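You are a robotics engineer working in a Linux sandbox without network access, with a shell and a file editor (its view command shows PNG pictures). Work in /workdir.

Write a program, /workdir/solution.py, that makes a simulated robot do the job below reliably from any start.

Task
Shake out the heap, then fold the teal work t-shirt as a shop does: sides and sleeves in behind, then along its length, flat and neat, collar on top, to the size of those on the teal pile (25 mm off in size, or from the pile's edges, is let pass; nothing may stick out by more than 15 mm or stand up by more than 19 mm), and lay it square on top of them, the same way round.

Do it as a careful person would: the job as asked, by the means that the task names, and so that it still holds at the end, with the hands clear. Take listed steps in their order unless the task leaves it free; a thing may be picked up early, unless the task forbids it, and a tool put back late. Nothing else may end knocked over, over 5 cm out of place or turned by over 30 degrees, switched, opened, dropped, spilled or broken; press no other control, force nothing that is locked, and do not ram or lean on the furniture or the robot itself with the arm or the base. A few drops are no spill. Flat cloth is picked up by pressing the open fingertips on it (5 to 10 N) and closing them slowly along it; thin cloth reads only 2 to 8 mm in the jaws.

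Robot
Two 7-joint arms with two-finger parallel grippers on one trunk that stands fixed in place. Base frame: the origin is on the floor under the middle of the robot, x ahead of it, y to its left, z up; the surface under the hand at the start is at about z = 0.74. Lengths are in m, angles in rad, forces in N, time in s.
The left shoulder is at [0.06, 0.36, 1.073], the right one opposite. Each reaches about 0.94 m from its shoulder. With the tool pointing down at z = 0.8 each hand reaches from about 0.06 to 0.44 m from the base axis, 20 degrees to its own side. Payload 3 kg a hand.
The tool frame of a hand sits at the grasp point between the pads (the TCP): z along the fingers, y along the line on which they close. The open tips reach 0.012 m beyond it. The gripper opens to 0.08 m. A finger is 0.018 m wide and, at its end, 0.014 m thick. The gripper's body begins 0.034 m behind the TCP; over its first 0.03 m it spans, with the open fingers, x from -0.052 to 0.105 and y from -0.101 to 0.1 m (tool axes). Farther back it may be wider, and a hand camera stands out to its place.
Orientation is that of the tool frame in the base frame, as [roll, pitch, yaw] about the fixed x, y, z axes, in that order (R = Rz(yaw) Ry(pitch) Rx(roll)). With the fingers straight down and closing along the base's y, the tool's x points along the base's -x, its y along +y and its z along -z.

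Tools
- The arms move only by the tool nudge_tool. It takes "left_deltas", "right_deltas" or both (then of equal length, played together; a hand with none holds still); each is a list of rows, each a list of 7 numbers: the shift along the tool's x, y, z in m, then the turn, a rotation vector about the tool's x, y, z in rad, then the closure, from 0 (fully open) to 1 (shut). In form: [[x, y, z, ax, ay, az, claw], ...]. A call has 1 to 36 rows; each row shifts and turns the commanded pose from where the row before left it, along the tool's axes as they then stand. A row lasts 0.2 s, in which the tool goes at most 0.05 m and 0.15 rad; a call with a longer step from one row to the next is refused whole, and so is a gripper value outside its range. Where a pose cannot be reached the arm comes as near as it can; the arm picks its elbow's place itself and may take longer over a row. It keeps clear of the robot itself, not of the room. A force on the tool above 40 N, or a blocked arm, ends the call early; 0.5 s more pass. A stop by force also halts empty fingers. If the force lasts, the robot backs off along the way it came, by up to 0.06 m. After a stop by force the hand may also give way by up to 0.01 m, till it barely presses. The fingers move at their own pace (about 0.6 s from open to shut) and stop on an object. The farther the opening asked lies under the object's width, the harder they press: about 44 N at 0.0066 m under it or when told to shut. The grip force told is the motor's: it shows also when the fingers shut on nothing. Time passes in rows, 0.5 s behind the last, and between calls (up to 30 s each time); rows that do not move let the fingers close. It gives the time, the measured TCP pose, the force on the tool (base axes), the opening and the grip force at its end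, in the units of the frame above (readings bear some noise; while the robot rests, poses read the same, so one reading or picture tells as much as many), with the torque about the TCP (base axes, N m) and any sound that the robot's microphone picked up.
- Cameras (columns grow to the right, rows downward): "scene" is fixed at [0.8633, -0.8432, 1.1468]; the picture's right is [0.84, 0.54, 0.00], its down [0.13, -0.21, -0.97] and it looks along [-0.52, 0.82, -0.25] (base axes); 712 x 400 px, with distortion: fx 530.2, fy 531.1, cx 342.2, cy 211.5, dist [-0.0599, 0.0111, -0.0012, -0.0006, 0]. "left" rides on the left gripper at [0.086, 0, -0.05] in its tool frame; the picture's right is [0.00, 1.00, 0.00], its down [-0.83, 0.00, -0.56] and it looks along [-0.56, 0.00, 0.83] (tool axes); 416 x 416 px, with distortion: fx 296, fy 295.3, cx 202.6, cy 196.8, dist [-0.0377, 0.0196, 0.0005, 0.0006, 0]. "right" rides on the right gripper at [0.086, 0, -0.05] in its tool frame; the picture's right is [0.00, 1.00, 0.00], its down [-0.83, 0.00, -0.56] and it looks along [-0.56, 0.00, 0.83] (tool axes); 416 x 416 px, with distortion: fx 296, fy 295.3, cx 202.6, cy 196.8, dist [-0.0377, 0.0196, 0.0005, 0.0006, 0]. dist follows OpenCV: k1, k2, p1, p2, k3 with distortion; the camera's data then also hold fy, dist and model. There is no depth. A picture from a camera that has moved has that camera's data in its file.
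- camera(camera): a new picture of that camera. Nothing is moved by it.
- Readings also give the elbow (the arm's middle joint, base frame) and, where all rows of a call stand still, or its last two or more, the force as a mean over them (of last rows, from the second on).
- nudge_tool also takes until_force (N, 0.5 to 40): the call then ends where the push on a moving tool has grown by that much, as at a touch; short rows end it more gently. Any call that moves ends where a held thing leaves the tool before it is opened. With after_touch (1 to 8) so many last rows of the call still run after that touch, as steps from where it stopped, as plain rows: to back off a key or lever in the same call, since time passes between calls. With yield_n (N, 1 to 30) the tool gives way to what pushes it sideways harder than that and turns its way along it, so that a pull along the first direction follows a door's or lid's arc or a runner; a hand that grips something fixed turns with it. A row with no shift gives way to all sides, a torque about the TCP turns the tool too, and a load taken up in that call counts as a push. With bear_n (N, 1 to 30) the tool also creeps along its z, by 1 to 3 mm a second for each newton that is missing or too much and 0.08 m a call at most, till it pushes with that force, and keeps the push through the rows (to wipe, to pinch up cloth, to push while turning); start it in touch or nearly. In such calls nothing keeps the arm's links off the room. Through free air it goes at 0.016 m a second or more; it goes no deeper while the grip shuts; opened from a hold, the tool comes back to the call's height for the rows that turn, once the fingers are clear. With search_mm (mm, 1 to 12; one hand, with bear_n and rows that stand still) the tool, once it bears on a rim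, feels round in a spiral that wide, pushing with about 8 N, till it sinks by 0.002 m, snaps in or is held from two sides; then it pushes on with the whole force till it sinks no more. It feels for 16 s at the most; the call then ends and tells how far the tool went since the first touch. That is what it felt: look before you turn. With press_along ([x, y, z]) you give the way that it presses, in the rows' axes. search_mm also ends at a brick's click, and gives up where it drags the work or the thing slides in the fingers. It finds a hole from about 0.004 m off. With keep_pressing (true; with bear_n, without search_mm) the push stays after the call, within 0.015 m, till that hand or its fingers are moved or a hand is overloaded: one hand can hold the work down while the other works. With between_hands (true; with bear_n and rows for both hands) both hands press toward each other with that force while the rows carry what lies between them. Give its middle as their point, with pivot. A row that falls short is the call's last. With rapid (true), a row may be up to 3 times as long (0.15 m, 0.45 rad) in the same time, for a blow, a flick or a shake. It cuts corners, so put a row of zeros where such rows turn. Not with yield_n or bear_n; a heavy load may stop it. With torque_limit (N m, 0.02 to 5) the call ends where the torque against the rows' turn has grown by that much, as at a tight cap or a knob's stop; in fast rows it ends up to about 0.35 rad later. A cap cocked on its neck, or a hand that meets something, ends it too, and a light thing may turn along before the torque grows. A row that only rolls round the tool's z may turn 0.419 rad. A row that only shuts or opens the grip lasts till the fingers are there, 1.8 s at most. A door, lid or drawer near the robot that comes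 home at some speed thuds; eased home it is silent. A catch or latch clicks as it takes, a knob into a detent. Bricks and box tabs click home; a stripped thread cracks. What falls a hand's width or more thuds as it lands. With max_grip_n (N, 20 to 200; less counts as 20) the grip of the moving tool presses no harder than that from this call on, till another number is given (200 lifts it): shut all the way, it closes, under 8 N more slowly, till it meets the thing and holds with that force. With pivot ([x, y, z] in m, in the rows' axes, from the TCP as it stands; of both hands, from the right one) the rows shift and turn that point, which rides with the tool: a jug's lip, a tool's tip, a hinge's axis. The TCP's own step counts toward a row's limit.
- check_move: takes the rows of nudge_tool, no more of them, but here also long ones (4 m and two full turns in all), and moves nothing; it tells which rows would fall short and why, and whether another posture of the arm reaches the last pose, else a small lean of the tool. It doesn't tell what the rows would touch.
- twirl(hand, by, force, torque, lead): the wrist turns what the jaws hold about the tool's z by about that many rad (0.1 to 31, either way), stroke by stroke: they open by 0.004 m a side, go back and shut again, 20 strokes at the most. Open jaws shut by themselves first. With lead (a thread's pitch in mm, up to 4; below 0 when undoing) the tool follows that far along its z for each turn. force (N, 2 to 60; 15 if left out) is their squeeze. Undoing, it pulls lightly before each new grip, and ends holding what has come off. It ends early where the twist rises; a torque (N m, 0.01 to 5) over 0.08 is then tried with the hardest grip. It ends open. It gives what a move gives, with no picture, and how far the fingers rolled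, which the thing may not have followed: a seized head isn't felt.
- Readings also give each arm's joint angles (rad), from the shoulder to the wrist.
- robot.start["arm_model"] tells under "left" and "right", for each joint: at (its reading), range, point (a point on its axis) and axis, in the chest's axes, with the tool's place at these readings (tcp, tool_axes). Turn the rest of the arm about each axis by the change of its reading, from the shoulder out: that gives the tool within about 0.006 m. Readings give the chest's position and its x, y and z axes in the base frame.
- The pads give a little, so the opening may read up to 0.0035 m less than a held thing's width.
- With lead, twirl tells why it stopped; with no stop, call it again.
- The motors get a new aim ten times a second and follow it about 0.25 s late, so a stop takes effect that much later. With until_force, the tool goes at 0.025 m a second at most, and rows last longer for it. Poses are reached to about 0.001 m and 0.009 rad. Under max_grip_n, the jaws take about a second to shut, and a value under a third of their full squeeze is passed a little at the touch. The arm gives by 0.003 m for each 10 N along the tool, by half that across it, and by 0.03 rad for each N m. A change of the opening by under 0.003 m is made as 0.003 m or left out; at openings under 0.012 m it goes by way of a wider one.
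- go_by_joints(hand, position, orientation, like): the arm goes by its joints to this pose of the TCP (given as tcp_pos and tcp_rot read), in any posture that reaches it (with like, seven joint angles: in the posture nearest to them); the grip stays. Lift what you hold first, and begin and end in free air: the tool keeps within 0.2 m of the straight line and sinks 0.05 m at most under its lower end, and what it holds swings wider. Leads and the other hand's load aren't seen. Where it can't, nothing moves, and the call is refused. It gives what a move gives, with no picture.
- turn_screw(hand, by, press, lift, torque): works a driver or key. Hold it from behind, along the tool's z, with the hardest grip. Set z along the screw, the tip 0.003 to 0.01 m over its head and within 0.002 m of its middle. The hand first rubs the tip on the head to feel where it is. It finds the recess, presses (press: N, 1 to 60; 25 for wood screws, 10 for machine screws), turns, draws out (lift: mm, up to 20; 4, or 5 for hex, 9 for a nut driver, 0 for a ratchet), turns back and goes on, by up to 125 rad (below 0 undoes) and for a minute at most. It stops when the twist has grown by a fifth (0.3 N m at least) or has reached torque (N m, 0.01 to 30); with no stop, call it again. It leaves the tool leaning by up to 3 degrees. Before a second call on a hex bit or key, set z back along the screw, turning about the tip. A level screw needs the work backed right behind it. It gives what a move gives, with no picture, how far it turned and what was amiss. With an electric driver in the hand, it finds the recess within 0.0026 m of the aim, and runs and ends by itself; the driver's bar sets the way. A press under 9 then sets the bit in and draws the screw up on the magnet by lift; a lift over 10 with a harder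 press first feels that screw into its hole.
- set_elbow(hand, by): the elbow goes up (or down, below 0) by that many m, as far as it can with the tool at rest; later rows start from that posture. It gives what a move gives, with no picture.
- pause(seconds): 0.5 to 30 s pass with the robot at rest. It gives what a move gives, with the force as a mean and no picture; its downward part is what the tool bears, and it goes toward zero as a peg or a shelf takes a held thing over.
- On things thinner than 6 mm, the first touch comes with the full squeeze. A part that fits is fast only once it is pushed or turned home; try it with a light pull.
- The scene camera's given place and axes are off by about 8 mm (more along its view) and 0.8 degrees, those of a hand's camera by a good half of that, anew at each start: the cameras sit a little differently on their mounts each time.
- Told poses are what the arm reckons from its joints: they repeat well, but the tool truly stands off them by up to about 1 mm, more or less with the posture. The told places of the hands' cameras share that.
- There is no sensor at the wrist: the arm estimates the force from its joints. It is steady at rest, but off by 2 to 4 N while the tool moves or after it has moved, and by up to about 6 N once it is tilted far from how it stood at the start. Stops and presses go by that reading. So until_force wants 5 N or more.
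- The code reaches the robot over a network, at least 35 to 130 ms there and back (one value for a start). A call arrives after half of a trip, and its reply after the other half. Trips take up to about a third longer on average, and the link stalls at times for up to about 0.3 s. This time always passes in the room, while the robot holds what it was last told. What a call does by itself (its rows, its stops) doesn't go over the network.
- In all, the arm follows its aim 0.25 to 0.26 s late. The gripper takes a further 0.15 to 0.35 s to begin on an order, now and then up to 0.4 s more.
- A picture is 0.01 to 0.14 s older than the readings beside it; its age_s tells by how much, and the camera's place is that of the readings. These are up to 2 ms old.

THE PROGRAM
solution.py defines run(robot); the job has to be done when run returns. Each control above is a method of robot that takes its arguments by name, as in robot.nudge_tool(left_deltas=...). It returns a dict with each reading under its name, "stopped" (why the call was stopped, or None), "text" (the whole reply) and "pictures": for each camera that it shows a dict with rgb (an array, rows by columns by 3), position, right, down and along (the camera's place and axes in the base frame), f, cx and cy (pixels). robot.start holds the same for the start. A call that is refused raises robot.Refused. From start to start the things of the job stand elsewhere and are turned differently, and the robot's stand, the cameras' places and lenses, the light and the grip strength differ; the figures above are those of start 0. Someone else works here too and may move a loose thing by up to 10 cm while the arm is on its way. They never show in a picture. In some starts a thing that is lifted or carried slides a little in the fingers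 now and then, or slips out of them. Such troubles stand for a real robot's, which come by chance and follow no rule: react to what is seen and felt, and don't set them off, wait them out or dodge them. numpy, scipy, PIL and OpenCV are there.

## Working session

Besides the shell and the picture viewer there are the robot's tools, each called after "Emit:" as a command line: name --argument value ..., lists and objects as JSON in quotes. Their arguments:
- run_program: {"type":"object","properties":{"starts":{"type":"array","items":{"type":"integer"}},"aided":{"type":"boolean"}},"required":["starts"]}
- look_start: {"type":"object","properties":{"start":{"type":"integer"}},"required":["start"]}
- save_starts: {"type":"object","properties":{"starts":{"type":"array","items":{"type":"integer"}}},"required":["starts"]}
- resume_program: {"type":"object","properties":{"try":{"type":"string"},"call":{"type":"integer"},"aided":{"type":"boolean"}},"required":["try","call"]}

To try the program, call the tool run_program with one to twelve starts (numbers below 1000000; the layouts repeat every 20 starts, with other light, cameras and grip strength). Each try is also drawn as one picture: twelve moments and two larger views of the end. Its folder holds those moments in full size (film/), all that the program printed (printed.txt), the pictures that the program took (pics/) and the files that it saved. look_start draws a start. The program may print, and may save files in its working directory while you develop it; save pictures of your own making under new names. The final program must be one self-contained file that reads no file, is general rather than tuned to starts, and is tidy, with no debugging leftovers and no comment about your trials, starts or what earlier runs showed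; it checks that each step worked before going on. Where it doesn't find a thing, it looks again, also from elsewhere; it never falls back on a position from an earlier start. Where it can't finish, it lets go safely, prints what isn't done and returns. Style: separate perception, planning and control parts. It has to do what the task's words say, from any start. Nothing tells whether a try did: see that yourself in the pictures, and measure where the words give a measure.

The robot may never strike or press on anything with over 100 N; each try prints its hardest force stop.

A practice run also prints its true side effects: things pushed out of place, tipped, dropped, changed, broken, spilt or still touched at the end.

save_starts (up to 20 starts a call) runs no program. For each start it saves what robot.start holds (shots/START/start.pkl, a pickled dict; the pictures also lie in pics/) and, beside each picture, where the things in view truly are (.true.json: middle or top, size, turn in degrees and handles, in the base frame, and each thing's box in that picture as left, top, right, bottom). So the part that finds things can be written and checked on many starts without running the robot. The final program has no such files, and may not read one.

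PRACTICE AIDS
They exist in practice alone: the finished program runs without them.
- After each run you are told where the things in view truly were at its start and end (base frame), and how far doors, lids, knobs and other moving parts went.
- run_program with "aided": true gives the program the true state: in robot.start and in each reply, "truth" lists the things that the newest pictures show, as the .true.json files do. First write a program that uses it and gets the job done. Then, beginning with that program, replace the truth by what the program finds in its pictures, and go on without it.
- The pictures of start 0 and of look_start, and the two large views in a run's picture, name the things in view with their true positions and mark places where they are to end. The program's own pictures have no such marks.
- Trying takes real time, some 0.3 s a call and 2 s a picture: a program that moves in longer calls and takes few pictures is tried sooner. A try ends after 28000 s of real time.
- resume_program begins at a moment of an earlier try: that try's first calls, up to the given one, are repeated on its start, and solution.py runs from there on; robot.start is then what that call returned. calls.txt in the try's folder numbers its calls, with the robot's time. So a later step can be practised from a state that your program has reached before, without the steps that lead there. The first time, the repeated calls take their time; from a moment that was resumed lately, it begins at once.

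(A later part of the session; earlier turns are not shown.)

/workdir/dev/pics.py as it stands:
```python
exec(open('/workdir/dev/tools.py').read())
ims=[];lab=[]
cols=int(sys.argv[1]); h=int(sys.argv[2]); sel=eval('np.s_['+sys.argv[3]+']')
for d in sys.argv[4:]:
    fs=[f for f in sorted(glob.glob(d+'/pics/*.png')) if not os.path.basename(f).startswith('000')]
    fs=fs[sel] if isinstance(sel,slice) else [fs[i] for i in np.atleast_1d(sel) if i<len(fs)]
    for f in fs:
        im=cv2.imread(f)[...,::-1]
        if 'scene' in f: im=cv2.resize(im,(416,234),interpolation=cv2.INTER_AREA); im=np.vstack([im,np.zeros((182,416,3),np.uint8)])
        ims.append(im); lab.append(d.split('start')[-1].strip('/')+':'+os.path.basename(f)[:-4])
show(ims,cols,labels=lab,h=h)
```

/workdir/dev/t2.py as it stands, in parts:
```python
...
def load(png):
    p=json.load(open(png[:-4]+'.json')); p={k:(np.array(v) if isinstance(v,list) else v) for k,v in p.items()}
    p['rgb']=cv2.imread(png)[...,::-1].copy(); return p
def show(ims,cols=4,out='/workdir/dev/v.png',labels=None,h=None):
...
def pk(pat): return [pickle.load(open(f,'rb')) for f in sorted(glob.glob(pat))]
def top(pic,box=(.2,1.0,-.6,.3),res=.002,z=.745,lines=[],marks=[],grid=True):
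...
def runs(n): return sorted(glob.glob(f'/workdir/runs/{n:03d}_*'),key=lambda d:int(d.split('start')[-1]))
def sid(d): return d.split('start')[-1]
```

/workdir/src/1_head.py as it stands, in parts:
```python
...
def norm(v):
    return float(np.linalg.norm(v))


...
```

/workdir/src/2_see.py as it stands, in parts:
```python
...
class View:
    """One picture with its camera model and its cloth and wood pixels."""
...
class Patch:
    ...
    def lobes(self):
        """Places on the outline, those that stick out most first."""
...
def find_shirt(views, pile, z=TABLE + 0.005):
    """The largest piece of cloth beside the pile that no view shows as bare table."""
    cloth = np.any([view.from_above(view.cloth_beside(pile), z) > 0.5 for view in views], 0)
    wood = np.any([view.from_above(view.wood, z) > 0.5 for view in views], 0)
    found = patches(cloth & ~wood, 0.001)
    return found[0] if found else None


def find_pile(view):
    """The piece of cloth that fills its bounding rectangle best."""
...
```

```bash
cd /workdir; cat > dev/sv.py <<'E'
# sv.py RUN INDEX [cols] : k-th survey of each start, with marks
exec(open('/workdir/dev/t2.py').read())
n=int(sys.argv[1]); k=int(sys.argv[2]); cols=int(sys.argv[3]) if len(sys.argv)>3 else 4
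ims=[];lab=[]
for d in runs(n):
    fs=sorted(glob.glob(d+'/p*_survey_left.pkl'))
    if k>=len(fs) or (k<0 and len(fs)<2): continue
    f=fs[k]; c=int(os.path.basename(f)[1:4])
    lines=[];marks=[]
    for g in pk(d+f'/d{c+1:03d}_*'):
        lines+=[g[x] for x in ('shirt','pile','fit') if x in g]; marks+=list(g.get('marks',[]))
    ims.append(top(pickle.load(open(f,'rb')),res=.0025,lines=lines[1:],marks=marks)); lab.append(sid(d))
show(ims,cols,labels=lab)
E
python3 dev/sv.py 11 1; cp dev/v.png dev/v1.png; python3 dev/sv.py 11 2; cat runs/011_start1/log.txt | cut -c1-220
```

```text
#1 survey<open_out t=2.7 real=4  
    l p=[0.469 0.011 1.348] F=[-2.3, -0.3, 2.0] w=0.08 q=[0.6, 0.2, 0.0, 1.1, 0.3, 2.0, 0.7] 
    r p=[ 0.466 -0.422  1.347] F=[-0.3, 0.3, -1.2] w=0.08 q=[-0.4, -0.2, 0.2, 1.5, -0.0, 2.1, -0.2]
#2 camera left {'own_corners': [[0.626, -0.253, 0.749], [0.523, -0.287, 0.741], [0.617, -0.158, 0.748], [0.606, -0.33, 0.741]], 'neck': [0.425, -0.231, 0.744], 'top_z': 0.871, 'lies_open': 0.12}
#3 camera right {'own_corners': [[0.626, -0.253, 0.749], [0.523, -0.287, 0.741], [0.617, -0.158, 0.748], [0.606, -0.33, 0.741]], 'neck': [0.425, -0.231, 0.744], 'top_z': 0.871, 'lies_open': 0.12}
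  * survey [ 0.512 -0.744] 0.077 0.352 0.279 0.041
  * lobe left [ 0.598 -0.132] [-0.526 -0.85 ]
#4 pinch<take_lobe t=7.3 real=50  
    l p=[ 0.586 -0.151  0.761] F=[-1.0, 0.5, 2.9] w=0.0499 q=[0.7, 1.0, 0.0, 1.3, -0.0, 0.8, 0.2]
#5 pinch<take_lobe t=8.3 real=82  
    l p=[ 0.586 -0.151  0.76 ] F=[-1.0, 0.3, 4.4] w=0.0499 q=[0.7, 1.0, 0.0, 1.3, -0.0, 0.8, 0.2]
#6 pinch<take_lobe t=11.0 real=162  
    l p=[ 0.586 -0.152  0.759] F=[-1.7, 1.0, 8.3] w=0.0043 q=[0.7, 1.0, 0.0, 1.3, -0.0, 0.8, 0.2]
#7 hang<open_out t=16.2 real=255  
    l p=[ 0.518 -0.125  1.575] F=[1.6, 2.5, -7.4] w=0.0041 q=[0.7, 0.0, 0.1, 1.3, -0.0, 0.6, 0.0] 
    r p=[ 0.385 -0.648  1.23 ] F=[1.0, -2.3, 2.2] w=0.08 q=[-0.5, -0.1, -0.5, 1.8, 0.6, 2.0, -2.2]
  * SHORT left 0.007 [ 0.52  -0.12   1.58  -0.807  0.845 -0.882  1.   ]
#8 camera right {'own_corners': [[0.481, -0.206, 0.862], [0.575, -0.122, 1.085], [0.533, -0.132, 1.602], [0.545, -0.052, 0.916]], 'neck': [0.559, -0.203, 1.24], 'top_z': 1.614, 'lies_open': 0.07}
  * length left 0.774
#9 take_lowest<open_out t=20.5 real=305  
    l p=[0.551 0.11  1.314] F=[-2.5, 0.4, -2.1] w=0.004 q=[0.4, 0.0, 0.1, 1.4, 0.0, 1.7, -0.0] 
    r p=[ 0.55  -0.27   1.132] F=[-1.6, 0.4, -0.8] w=0.08 q=[-0.3, -0.2, 0.5, 2.1, -0.1, 1.3, -1.3]
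#10 camera right {'own_corners': [[0.51, -0.131, 0.75], [0.564, 0.151, 0.83], [0.582, 0.099, 1.308], [0.457, 0.093, 0.741]], 'neck': [0.585, 0.088, 0.978], 'top_z': 1.316, 'lies_open': 0.1}
  * tip [ 0.516 -0.133] [0.165 0.986]
#11 pinch<take_lowest t=25.5 real=359  
    r p=[ 0.52  -0.114  0.762] F=[-2.3, -1.3, 1.1] w=0.049 q=[0.1, 0.6, 0.4, 2.3, -0.5, 0.4, 1.0]
#12 pinch<take_lowest t=26.5 real=368  
    r p=[ 0.52  -0.115  0.759] F=[-1.7, -1.2, 1.8] w=0.049 q=[0.1, 0.6, 0.4, 2.3, -0.5, 0.4, 1.0]
#13 pinch<take_lowest t=28.4 real=392  
    r p=[ 0.521 -0.114  0.758] F=[-1.8, -2.3, 10.5] w=0.0045 q=[0.1, 0.6, 0.4, 2.2, -0.5, 0.4, 1.0]
#14 lay_diagonal<open_out t=31.8 real=442  
    l p=[0.659 0.266 1.2  ] F=[-1.4, -7.0, -0.5] w=0.0042 q=[0.2, 0.1, -0.1, 1.6, 0.0, 1.4, 0.1] 
    r p=[ 0.659 -0.466  1.2  ] F=[-0.3, 3.7, 0.1] w=0.0045 q=[-0.4, 0.2, 0.3, 1.5, -0.0, 1.4, -0.1]
#15 camera left {'own_corners': [[0.65, -0.467, 1.193], [0.693, -0.15, 0.952], [0.691, 0.272, 1.193], [0.677, -0.206, 0.758]], 'neck': [0.664, 0.127, 0.888], 'top_z': 1.21, 'lies_open': 0.13}
#16 camera right {'own_corners': [[0.65, -0.467, 1.193], [0.677, -0.15, 0.947], [0.691, 0.272, 1.193], [0.678, -0.202, 0.753]], 'neck': [0.661, 0.128, 0.888], 'top_z': 1.21, 'lies_open': 0.13}
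  * share {left: 0.328, right: 0.086}
#17 lay_diagonal<open_out t=35.2 real=494  
    l p=[0.38  0.132 0.831] F=[-0.5, -6.2, 0.4] w=0.0042 q=[0.6, 0.1, 0.0, 2.7, -0.0, 0.3, 0.6] 
    r p=[ 0.381 -0.606  0.828] F=[-0.8, 5.9, 0.5] w=0.0045 q=[-0.8, 0.1, 0.1, 2.7, -0.0, 0.3, -0.6]
#18 let_go<lay_diagonal t=38.0 real=524  
    l p=[0.38  0.132 0.832] F=[-1.2, -0.2, -0.4] w=0.05 q=[0.6, 0.1, 0.0, 2.7, 0.0, 0.3, 0.6] 
    r p=[ 0.381 -0.606  0.828] F=[-1.5, 0.8, -0.4] w=0.0498 q=[-0.8, 0.1, 0.1, 2.7, -0.0, 0.3, -0.6]
#19 let_go<lay_diagonal t=39.3 real=527  
    l p=[0.379 0.133 0.931] F=[-1.1, -1.4, -0.4] w=0.05 q=[0.6, -0.2, 0.0, 2.7, 0.0, 0.6, 0.6] 
    r p=[ 0.381 -0.605  0.929] F=[1.5, -1.7, -0.3] w=0.0498 q=[-0.7, -0.2, 0.1, 2.7, 0.0, 0.6, -0.7]
#20 survey<open_out t=42.0 real=530  
    l p=[0.468 0.007 1.347] F=[-2.3, -2.0, -0.3] w=0.08 q=[0.6, 0.2, 0.0, 1.1, 0.3, 2.0, 0.7] 
    r p=[ 0.466 -0.42   1.345] F=[-1.3, -0.1, -1.1] w=0.08 q=[-0.6, -0.2, 0.4, 1.5, -0.0, 2.1, -0.2]
#21 camera left {'own_corners': [[0.382, -0.528, 0.754], [0.556, -0.242, 0.756], [0.415, 0.154, 0.77], [0.602, -0.266, 0.741]], 'neck': [0.63, 0.019, 0.742], 'top_z': 0.782, 'lies_open': 0.5}
#22 camera right {'own_corners': [[0.382, -0.528, 0.754], [0.556, -0.242, 0.756], [0.415, 0.154, 0.77], [0.602, -0.266, 0.741]], 'neck': [0.63, 0.019, 0.742], 'top_z': 0.782, 'lies_open': 0.5}
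  * survey [ 0.512 -0.744] 0.077 0.352 0.279 0.174
  * shoulders [0.5  0.14] [ 0.668 -0.19 ]
#23 pinch<lay_flat t=46.6 real=542  
    l p=[0.491 0.123 0.762] F=[-0.9, -1.1, -2.4] w=0.05 q=[0.5, 0.5, -0.0, 2.4, 0.1, 0.3, -0.7] 
    r p=[ 0.65  -0.194  0.762] F=[-0.4, -0.8, 0.5] w=0.05 q=[-0.2, 0.8, 0.4, 1.9, -0.6, 0.6, -1.4]
#24 pinch<lay_flat t=47.6 real=553  
    l p=[0.491 0.123 0.755] F=[-1.8, 0.3, -0.3] w=0.05 q=[0.5, 0.5, -0.0, 2.4, 0.1, 0.3, -0.7] 
    r p=[ 0.65  -0.194  0.758] F=[0.0, 0.0, 2.2] w=0.05 q=[-0.2, 0.8, 0.4, 1.9, -0.6, 0.6, -1.4]
#25 pinch<lay_flat t=53.2 real=621  
    l p=[0.491 0.122 0.755] F=[-1.7, -1.5, 6.6] w=0.005 q=[0.5, 0.5, -0.0, 2.4, 0.1, 0.3, -0.7] 
    r p=[ 0.65  -0.193  0.756] F=[-2.9, -1.3, 7.1] w=0.0044 q=[-0.2, 0.8, 0.4, 1.9, -0.6, 0.6, -1.4]
#26 lay_flat<open_out t=56.8 real=680  
    l p=[0.586 0.09  1.416] F=[0.9, 0.0, -4.3] w=0.0045 q=[0.5, 0.1, 0.0, 1.2, -0.3, 1.6, -0.9] 
    r p=[ 0.642 -0.244  1.417] F=[0.3, -0.5, -1.5] w=0.0041 q=[-0.4, 0.1, 0.6, 1.2, -0.1, 1.5, -1.5]
#27 camera scene {'own_corners': [[0.575, -0.223, 0.862], [0.61, 0.047, 0.805], [0.519, 0.08, 1.245], [0.693, -0.27, 1.355]], 'neck': [0.645, -0.038, 1.33], 'top_z': 1.432, 'lies_open': 0.13}
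#28 lay_flat<open_out t=59.9 real=719 stopped in row 1 (right hand): the force on the tool changed by as much as was asked; the commanded pose now lies on the row's line, as far along as the tool got 
    l p=[0.577 0.127 1.42 ] F=[-0.3, -3.5, -0.8] w=0.0045 q=[0.5, 0.0, 0.0, 1.2, -0.2, 1.7, -0.9] 
    r p=[ 0.651 -0.282  1.42 ] F=[-1.9, 2.1, -2.0] w=0.0041 q=[-0.4, 0.1, 0.6, 1.2, -0.0, 1.5, -1.6]
  * spread 0.353 0.408
#29 lay_flat<open_out t=62.7 real=764  
    l p=[0.559 0.121 1.381] F=[-2.2, -1.8, 0.6] w=0.0044 q=[0.4, 0.1, 0.0, 1.2, -0.1, 1.8, -0.9] 
    r p=[ 0.63  -0.281  1.38 ] F=[-1.2, -1.2, -0.4] w=0.0037 q=[-0.4, 0.1, 0.6, 1.2, -0.1, 1.7, -1.6]
#30 camera scene {'own_corners': [[0.556, -0.364, 0.828], [0.488, 0.041, 0.779], [0.486, 0.124, 1.208], [0.657, -0.327, 1.302]], 'neck': [0.62, -0.031, 1.334], 'top_z': 1.394, 'lies_open': 0.18}
#31 lay_flat<open_out t=69.8 real=860  
    l p=[0.314 0.075 0.785] F=[-1.0, -1.2, -0.2] w=0.0043 q=[0.6, 0.2, 0.1, 2.8, -0.2, 0.1, -0.4] 
    r p=[ 0.382 -0.325  0.786] F=[-1.8, -0.8, -1.4] w=0.0036 q=[-0.2, 0.2, 0.2, 2.9, -0.5, 0.1, -1.3]
#32 let_go<lay_flat t=71.4 real=876  
    l p=[0.314 0.076 0.785] F=[-0.4, -0.8, -1.5] w=0.0498 q=[0.6, 0.2, 0.1, 2.8, -0.2, 0.1, -0.4] 
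    r p=[ 0.382 -0.325  0.786] F=[-1.9, -1.0, 0.4] w=0.0498 q=[-0.2, 0.2, 0.2, 2.9, -0.5, 0.1, -1.3]
#33 let_go<lay_flat t=72.7 real=881  
    l p=[0.314 0.076 0.885] F=[-0.2, -1.2, -1.4] w=0.0498 q=[0.6, -0.1, 0.3, 2.8, 0.1, 0.5, -0.6] 
    r p=[ 0.383 -0.325  0.886] F=[0.0, -1.7, -1.4] w=0.0498 q=[-0.4, -0.3, 0.6, 2.9, 0.4, 0.5, -1.9]
#34 survey<open_out t=76.6 real=885  
    l p=[0.469 0.009 1.349] F=[-1.1, -2.1, 0.4] w=0.0778 q=[0.4, 0.2, 0.2, 1.1, 0.3, 2.0, 0.7] 
    r p=[ 0.465 -0.421  1.347] F=[-2.1, -0.6, 1.6] w=0.0778 q=[-0.9, -0.2, 0.7, 1.5, 0.0, 2.1, -0.3]
#35 camera left {'own_corners': [[0.898, -0.3, 0.745], [0.815, 0.071, 0.741], [0.362, 0.133, 0.741], [0.441, -0.377, 0.756]], 'neck': [0.381, -0.069, 0.749], 'top_z': 0.781, 'lies_open': 0.78}
#36 camera right {'own_corners': [[0.898, -0.3, 0.745], [0.815, 0.071, 0.741], [0.362, 0.133, 0.741], [0.441, -0.377, 0.756]], 'neck': [0.381, -0.069, 0.749], 'top_z': 0.781, 'lies_open': 0.78}
  * survey [ 0.512 -0.744] 0.077 0.352 0.279 0.282
#37 run<run t=81.0 real=890  
    l p=[ 0.303 -0.173  0.961] F=[-1.8, 1.0, 1.2] w=0.0778 q=[0.8, 0.6, 0.5, 1.5, -0.5, 1.7, -0.1] 
    r p=[ 0.45 -0.6   1.2 ] F=[-1.4, -1.1, -0.6] w=0.0778 q=[-1.1, -0.4, 0.5, 2.1, 0.2, 1.4, -0.2]
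#38 camera left {'own_corners': [[0.898, -0.3, 0.745], [0.815, 0.071, 0.741], [0.362, 0.133, 0.741], [0.441, -0.377, 0.756]], 'neck': [0.381, -0.069, 0.749], 'top_z': 0.781, 'lies_open': 0.78}
```

View /workdir/dev/v1.png

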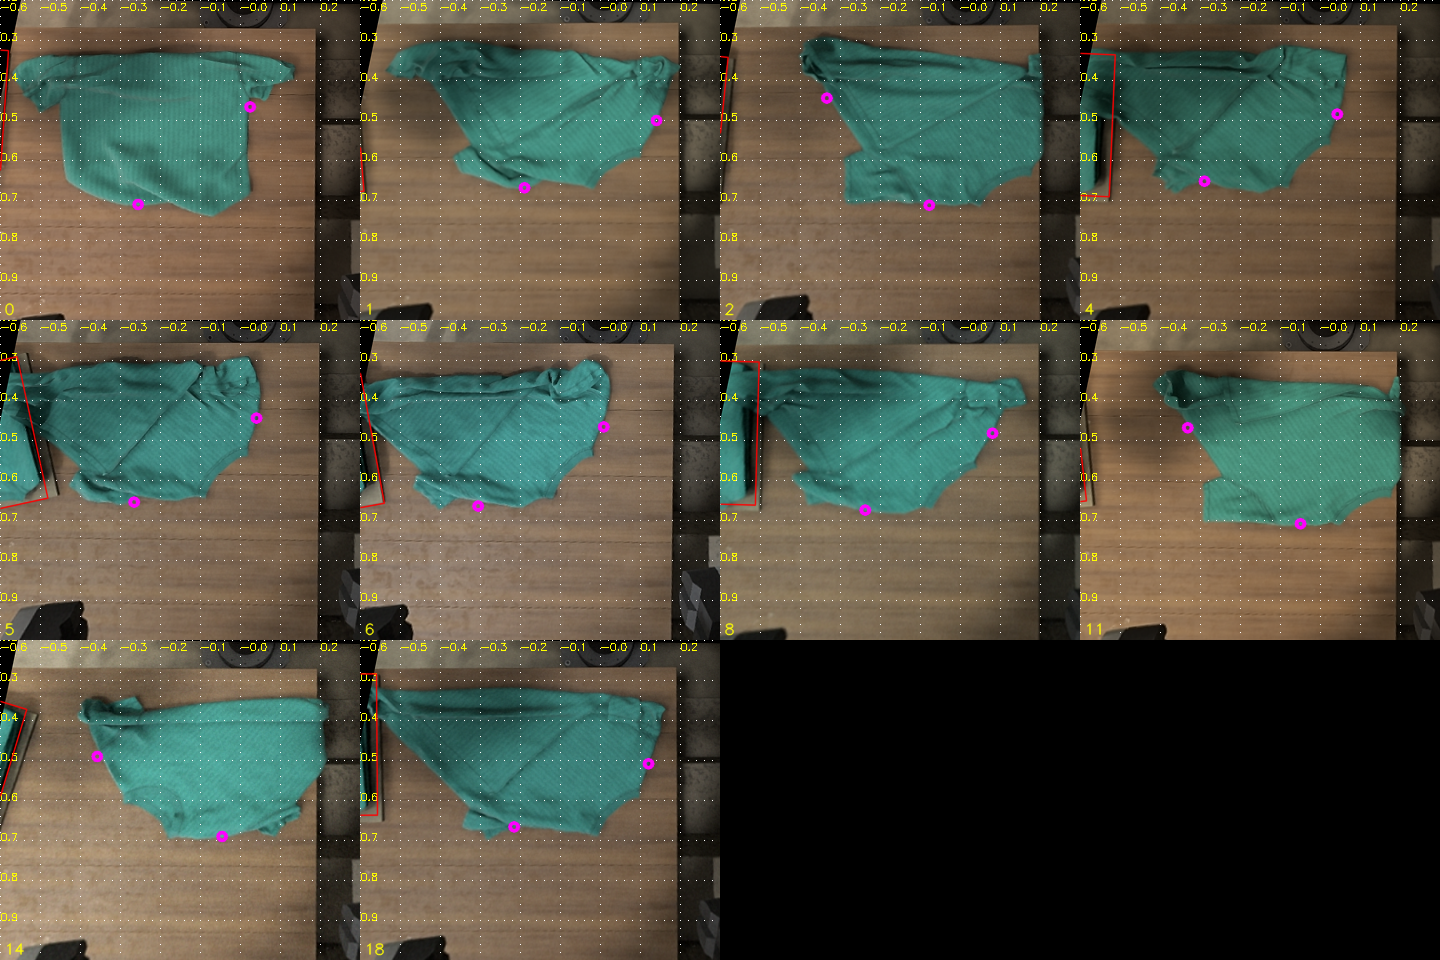

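View /workdir/dev/v.png

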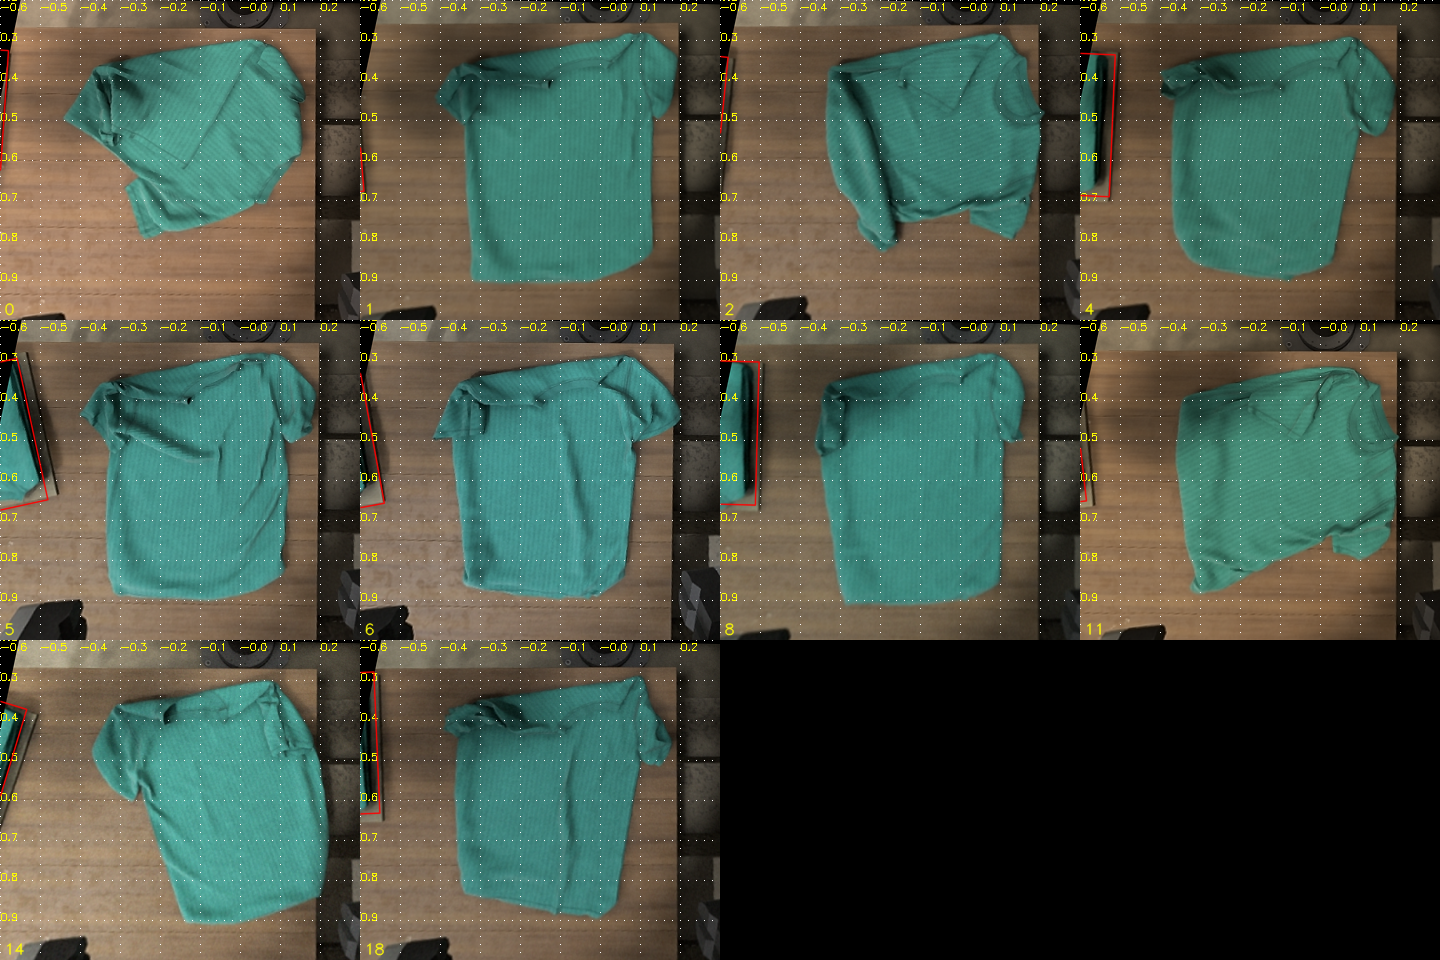

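```bash
cd /workdir; for s in 3 7; do sed -n 6,14p runs/011_start$s/log.txt | cut -c1-170; done; for s in 0 2 11 14 4 5 6 8 18; do echo == $s; grep -E "lobe |length|share|spread" runs/011_start$s/log.txt | tr '\n' ' '; echo; grep -E "^#(8|15) " runs/011_start$s/log.txt | cut -c30-200;  done; python3 dev/pics.py 7 200 '[2,3,4,5,8,9,12]' runs/011_start{0,2,11,1,5}
```

```text
  * survey [ 0.497 -0.684] -0.222 0.352 0.274 0.045
  * lobe left [ 0.652 -0.196] [-0.954 -0.301]
#4 pinch<take_lobe t=6.8 real=42  
    l p=[ 0.63  -0.203  0.77 ] F=[-3.0, 0.1, 15.7] w=0.049 q=[0.7, 1.2, 0.2, 1.0, -0.2, 0.8, -0.4]
  * SHORT left 0.009 [ 0.633 -0.202  0.762 -1.265  0.1   -0.098  0.375]
#5 pinch<take_lobe t=7.8 real=66  
    l p=[ 0.629 -0.202  0.771] F=[-1.6, -0.5, 9.6] w=0.0486 q=[0.7, 1.2, 0.2, 1.0, -0.2, 0.8, -0.4]
#6 pinch<take_lobe t=10.8 real=168  
    l p=[ 0.629 -0.202  0.762] F=[-2.8, -0.4, 5.1] w=0.0 q=[0.7, 1.2, 0.2, 1.0, -0.2, 0.8, -0.4]
  * survey [ 0.476 -0.663] 0.033 0.352 0.278 0.040
  * lobe right [ 0.508 -0.4  ] [0.278 0.961]
#4 pinch<take_lobe t=5.6 real=35  
    r p=[ 0.511 -0.383  0.765] F=[0.8, -1.0, 5.5] w=0.0498 q=[-0.2, 0.4, 0.1, 2.5, -0.2, 0.2, 0.4]
#5 pinch<take_lobe t=6.6 real=65  
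    r p=[ 0.511 -0.383  0.764] F=[0.2, -1.1, 6.4] w=0.0498 q=[-0.2, 0.4, 0.1, 2.5, -0.2, 0.2, 0.4]
#6 pinch<take_lobe t=8.1 real=112  
    r p=[ 0.509 -0.383  0.76 ] F=[1.3, 0.3, 0.6] w=0.0 q=[-0.2, 0.4, 0.1, 2.5, -0.3, 0.2, 0.4]
== 0
  * lobe left [ 0.446 -0.366] [0.559 0.829] #4 pinch<take_lobe t=6.8 real=45   #5 pinch<take_lobe t=7.9 real=76   #6 pinch<take_lobe t=9.7 real=139     * length left 0.694   * share {left: 0.073, right: 0.072}   * spread 0.353 0.410 
': [[0.522, -0.02, 0.831], [0.585, -0.101, 1.047], [0.519, -0.12, 1.55], [0.622, -0.101, 0.915]], 'neck': [0.507, -0.204, 1.24], 'top_z': 1.584, 'lies_open': 0.08}
': [[0.598, -0.212, 0.742], [0.618, -0.071, 0.765], [0.641, 0.219, 1.189], [0.643, -0.433, 1.193]], 'neck': [0.599, -0.097, 1.045], 'top_z': 1.203, 'lies_open': 0.18}
== 2
  * lobe left [ 0.448 -0.364] [0.469 0.883] #4 pinch<take_lobe t=6.7 real=49   #5 pinch<take_lobe t=7.8 real=81   #6 pinch<take_lobe t=9.8 real=146     * length left 0.698   * share {left: 0.003, right: 0.788}   * spread 0.354 0.387 
': [[0.511, -0.033, 0.836], [0.605, -0.111, 1.053], [0.526, -0.119, 1.553], [0.629, -0.079, 0.919]], 'neck': [0.509, -0.184, 1.238], 'top_z': 1.586, 'lies_open': 0.07}
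': [[0.626, -0.426, 1.099], [0.703, -0.252, 0.97], [0.642, 0.23, 1.189], [0.666, -0.308, 0.789]], 'neck': [0.707, 0.05, 0.882], 'top_z': 1.206, 'lies_open': 0.17}
== 11
  * lobe left [ 0.442 -0.354] [0.785 0.62 ] #4 pinch<take_lobe t=6.3 real=33   #5 pinch<take_lobe t=7.3 real=66   #6 pinch<take_lobe t=12.8 real=216     * length left 0.718   * share {left: 0.036, right: 0.790}   * spread 0.354 0.395 
': [[0.497, -0.072, 0.833], [0.608, -0.11, 1.058], [0.525, -0.125, 1.562], [0.604, -0.056, 0.925]], 'neck': [0.54, -0.191, 1.243], 'top_z': 1.59, 'lies_open': 0.07}
': [[0.651, -0.445, 1.118], [0.701, -0.29, 1.122], [0.65, 0.238, 1.189], [0.679, -0.314, 0.795]], 'neck': [0.681, 0.042, 0.889], 'top_z': 1.21, 'lies_open': 0.16}
== 14
  * lobe right [ 0.448 -0.378] [0.469 0.883] #4 pinch<take_lobe t=6.4 real=21   #5 pinch<take_lobe t=7.5 real=38   #6 pinch<take_lobe t=9.8 real=92     * length right 0.778   * share {left: 0.003, right: 0.208}   * spread 0.350 0.382 
: [[0.472, -0.04, 0.841], [0.598, -0.079, 1.056], [0.524, -0.119, 1.548], [0.595, -0.024, 0.939]], 'neck': [0.563, -0.174, 1.26], 'top_z': 1.592, 'lies_open': 0.07}
': [[0.665, 0.269, 1.185], [0.652, -0.014, 0.905], [0.636, -0.474, 1.183], [0.677, 0.019, 0.746]], 'neck': [0.666, -0.315, 0.886], 'top_z': 1.211, 'lies_open': 0.13}
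== 4
  * lobe left [ 0.606 -0.134] [-0.556 -0.831] #4 pinch<take_lobe t=6.1 real=24   #5 pinch<take_lobe t=7.1 real=42   #6 pinch<take_lobe t=9.1 real=96     * length left 0.806   * share {left: 0.095, right: 0.010}   * spread 0.353 0.392 
': [[0.452, -0.19, 0.822], [0.519, -0.105, 1.046], [0.529, -0.137, 1.591], [0.483, -0.119, 0.895]], 'neck': [0.597, -0.171, 1.228], 'top_z': 1.607, 'lies_open': 0.06}
': [[0.64, -0.485, 1.187], [0.695, -0.198, 0.957], [0.68, 0.283, 1.189], [0.66, -0.224, 0.759]], 'neck': [0.662, 0.11, 0.897], 'top_z': 1.216, 'lies_open': 0.14}
== 5
  * lobe left [ 0.618 -0.14 ] [-0.801 -0.599] #4 pinch<take_lobe t=6.2 real=24   #5 pinch<take_lobe t=7.1 real=41   #6 pinch<take_lobe t=9.3 real=90     * length left 0.834   * share {left: 0.111, right: 0.000}   * spread 0.352 0.401 
': [[0.537, -0.256, 0.829], [0.49, -0.123, 1.047], [0.53, -0.131, 1.583], [0.456, -0.135, 0.894]], 'neck': [0.602, -0.118, 1.222], 'top_z': 1.6, 'lies_open': 0.07}
': [[0.66, -0.509, 1.185], [0.693, -0.179, 0.936], [0.672, 0.295, 1.191], [0.67, -0.227, 0.775]], 'neck': [0.662, 0.109, 0.904], 'top_z': 1.206, 'lies_open': 0.15}
== 6
  * lobe left [ 0.612 -0.138] [-0.574 -0.819] #4 pinch<take_lobe t=5.9 real=30   #5 pinch<take_lobe t=6.9 real=56   #6 pinch<take_lobe t=9.1 real=123     * length left 0.814   * share {left: 0.104, right: 0.000}   * spread 0.349 0.397 
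': [[0.462, -0.215, 0.824], [0.561, -0.117, 1.045], [0.53, -0.13, 1.589], [0.562, -0.112, 0.908]], 'neck': [0.555, -0.221, 1.257], 'top_z': 1.607, 'lies_open': 0.07}
': [[0.648, -0.489, 1.182], [0.691, -0.18, 0.938], [0.676, 0.287, 1.188], [0.659, -0.236, 0.765]], 'neck': [0.657, 0.108, 0.901], 'top_z': 1.213, 'lies_open': 0.15}
== 8
  * lobe left [ 0.602 -0.13 ] [-0.566 -0.824] #4 pinch<take_lobe t=7.2 real=39   #5 pinch<take_lobe t=8.2 real=55   #6 pinch<take_lobe t=10.1 real=111     * length left 0.822   * share {left: 0.078, right: 0.000}   * spread 0.351 0.375 
': [[0.448, -0.185, 0.82], [0.524, -0.104, 1.043], [0.532, -0.135, 1.596], [0.507, -0.106, 0.899]], 'neck': [0.594, -0.186, 1.236], 'top_z': 1.609, 'lies_open': 0.06}
': [[0.649, -0.491, 1.196], [0.71, -0.196, 0.954], [0.686, 0.291, 1.188], [0.663, -0.222, 0.765]], 'neck': [0.672, 0.111, 0.903], 'top_z': 1.209, 'lies_open': 0.15}
== 18
  * lobe left [ 0.602 -0.132] [-0.494 -0.87 ] #4 pinch<take_lobe t=5.8 real=22   #5 pinch<take_lobe t=6.7 real=40   #6 pinch<take_lobe t=8.7 real=94     * length left 0.738   * share {left: 0.332, right: 0.003}   * spread 0.354 0.398 
': [[0.42, -0.152, 0.864], [0.56, -0.189, 1.083], [0.54, -0.133, 1.592], [0.545, -0.079, 0.911]], 'neck': [0.548, -0.224, 1.241], 'top_z': 1.613, 'lies_open': 0.07}
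': [[0.669, -0.468, 1.184], [0.684, -0.157, 0.934], [0.682, 0.261, 1.185], [0.648, -0.202, 0.741]], 'neck': [0.667, 0.141, 0.871], 'top_z': 1.206, 'lies_open': 0.13}
```

View /workdir/dev/v.png

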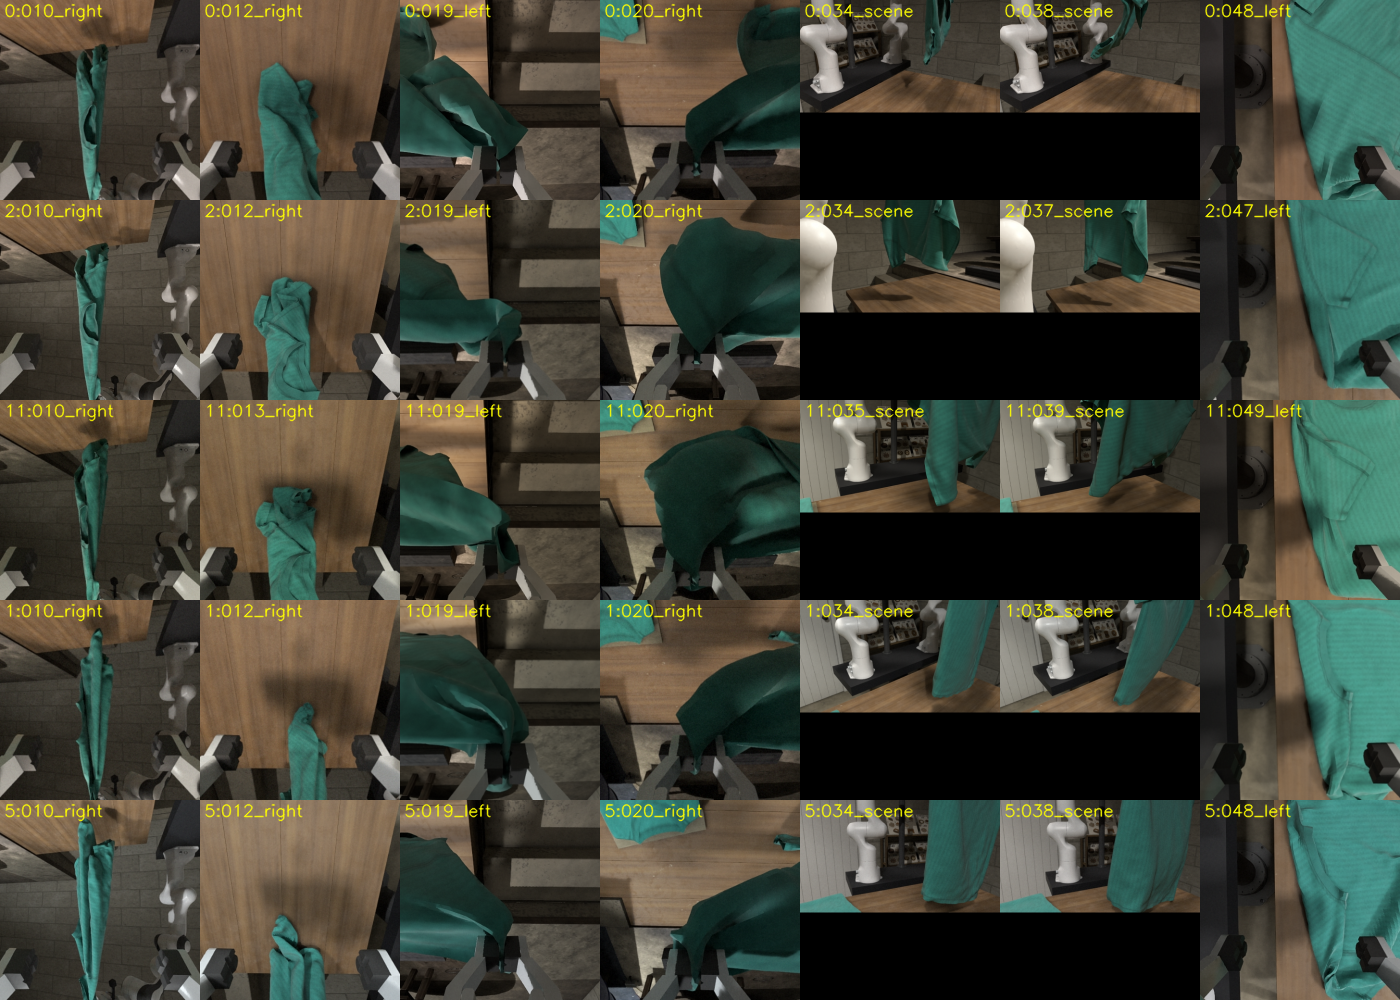

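```bash
cd /workdir; cat > /tmp/a.py <<'E'
exec(open('/workdir/dev/t2.py').read())
ims=[];lab=[]
for d in runs(11):
    vs=[View(p) for p in pk(d+'/p00[23]_survey*')]
    pile=find_pile(vs[1]); sh=find_shirt(vs,pile)
    hull=cv2.moments(sh.mask.astype(np.uint8))
    far=sh.outline[np.argmax(np.linalg.norm(sh.outline-sh.middle,axis=1))]
    ims.append(top(vs[0],(.35,.75,-.45,-.05),.0016,lines=[sh.outline,find_shirt(vs[:1],pile).outline,find_shirt(vs[1:],pile).outline],marks=[sh.lobes()[0]],grid=False)); lab.append(sid(d))
show(ims,6,labels=lab)
E
python3 /tmp/a.py
```

```text
(no output)
```

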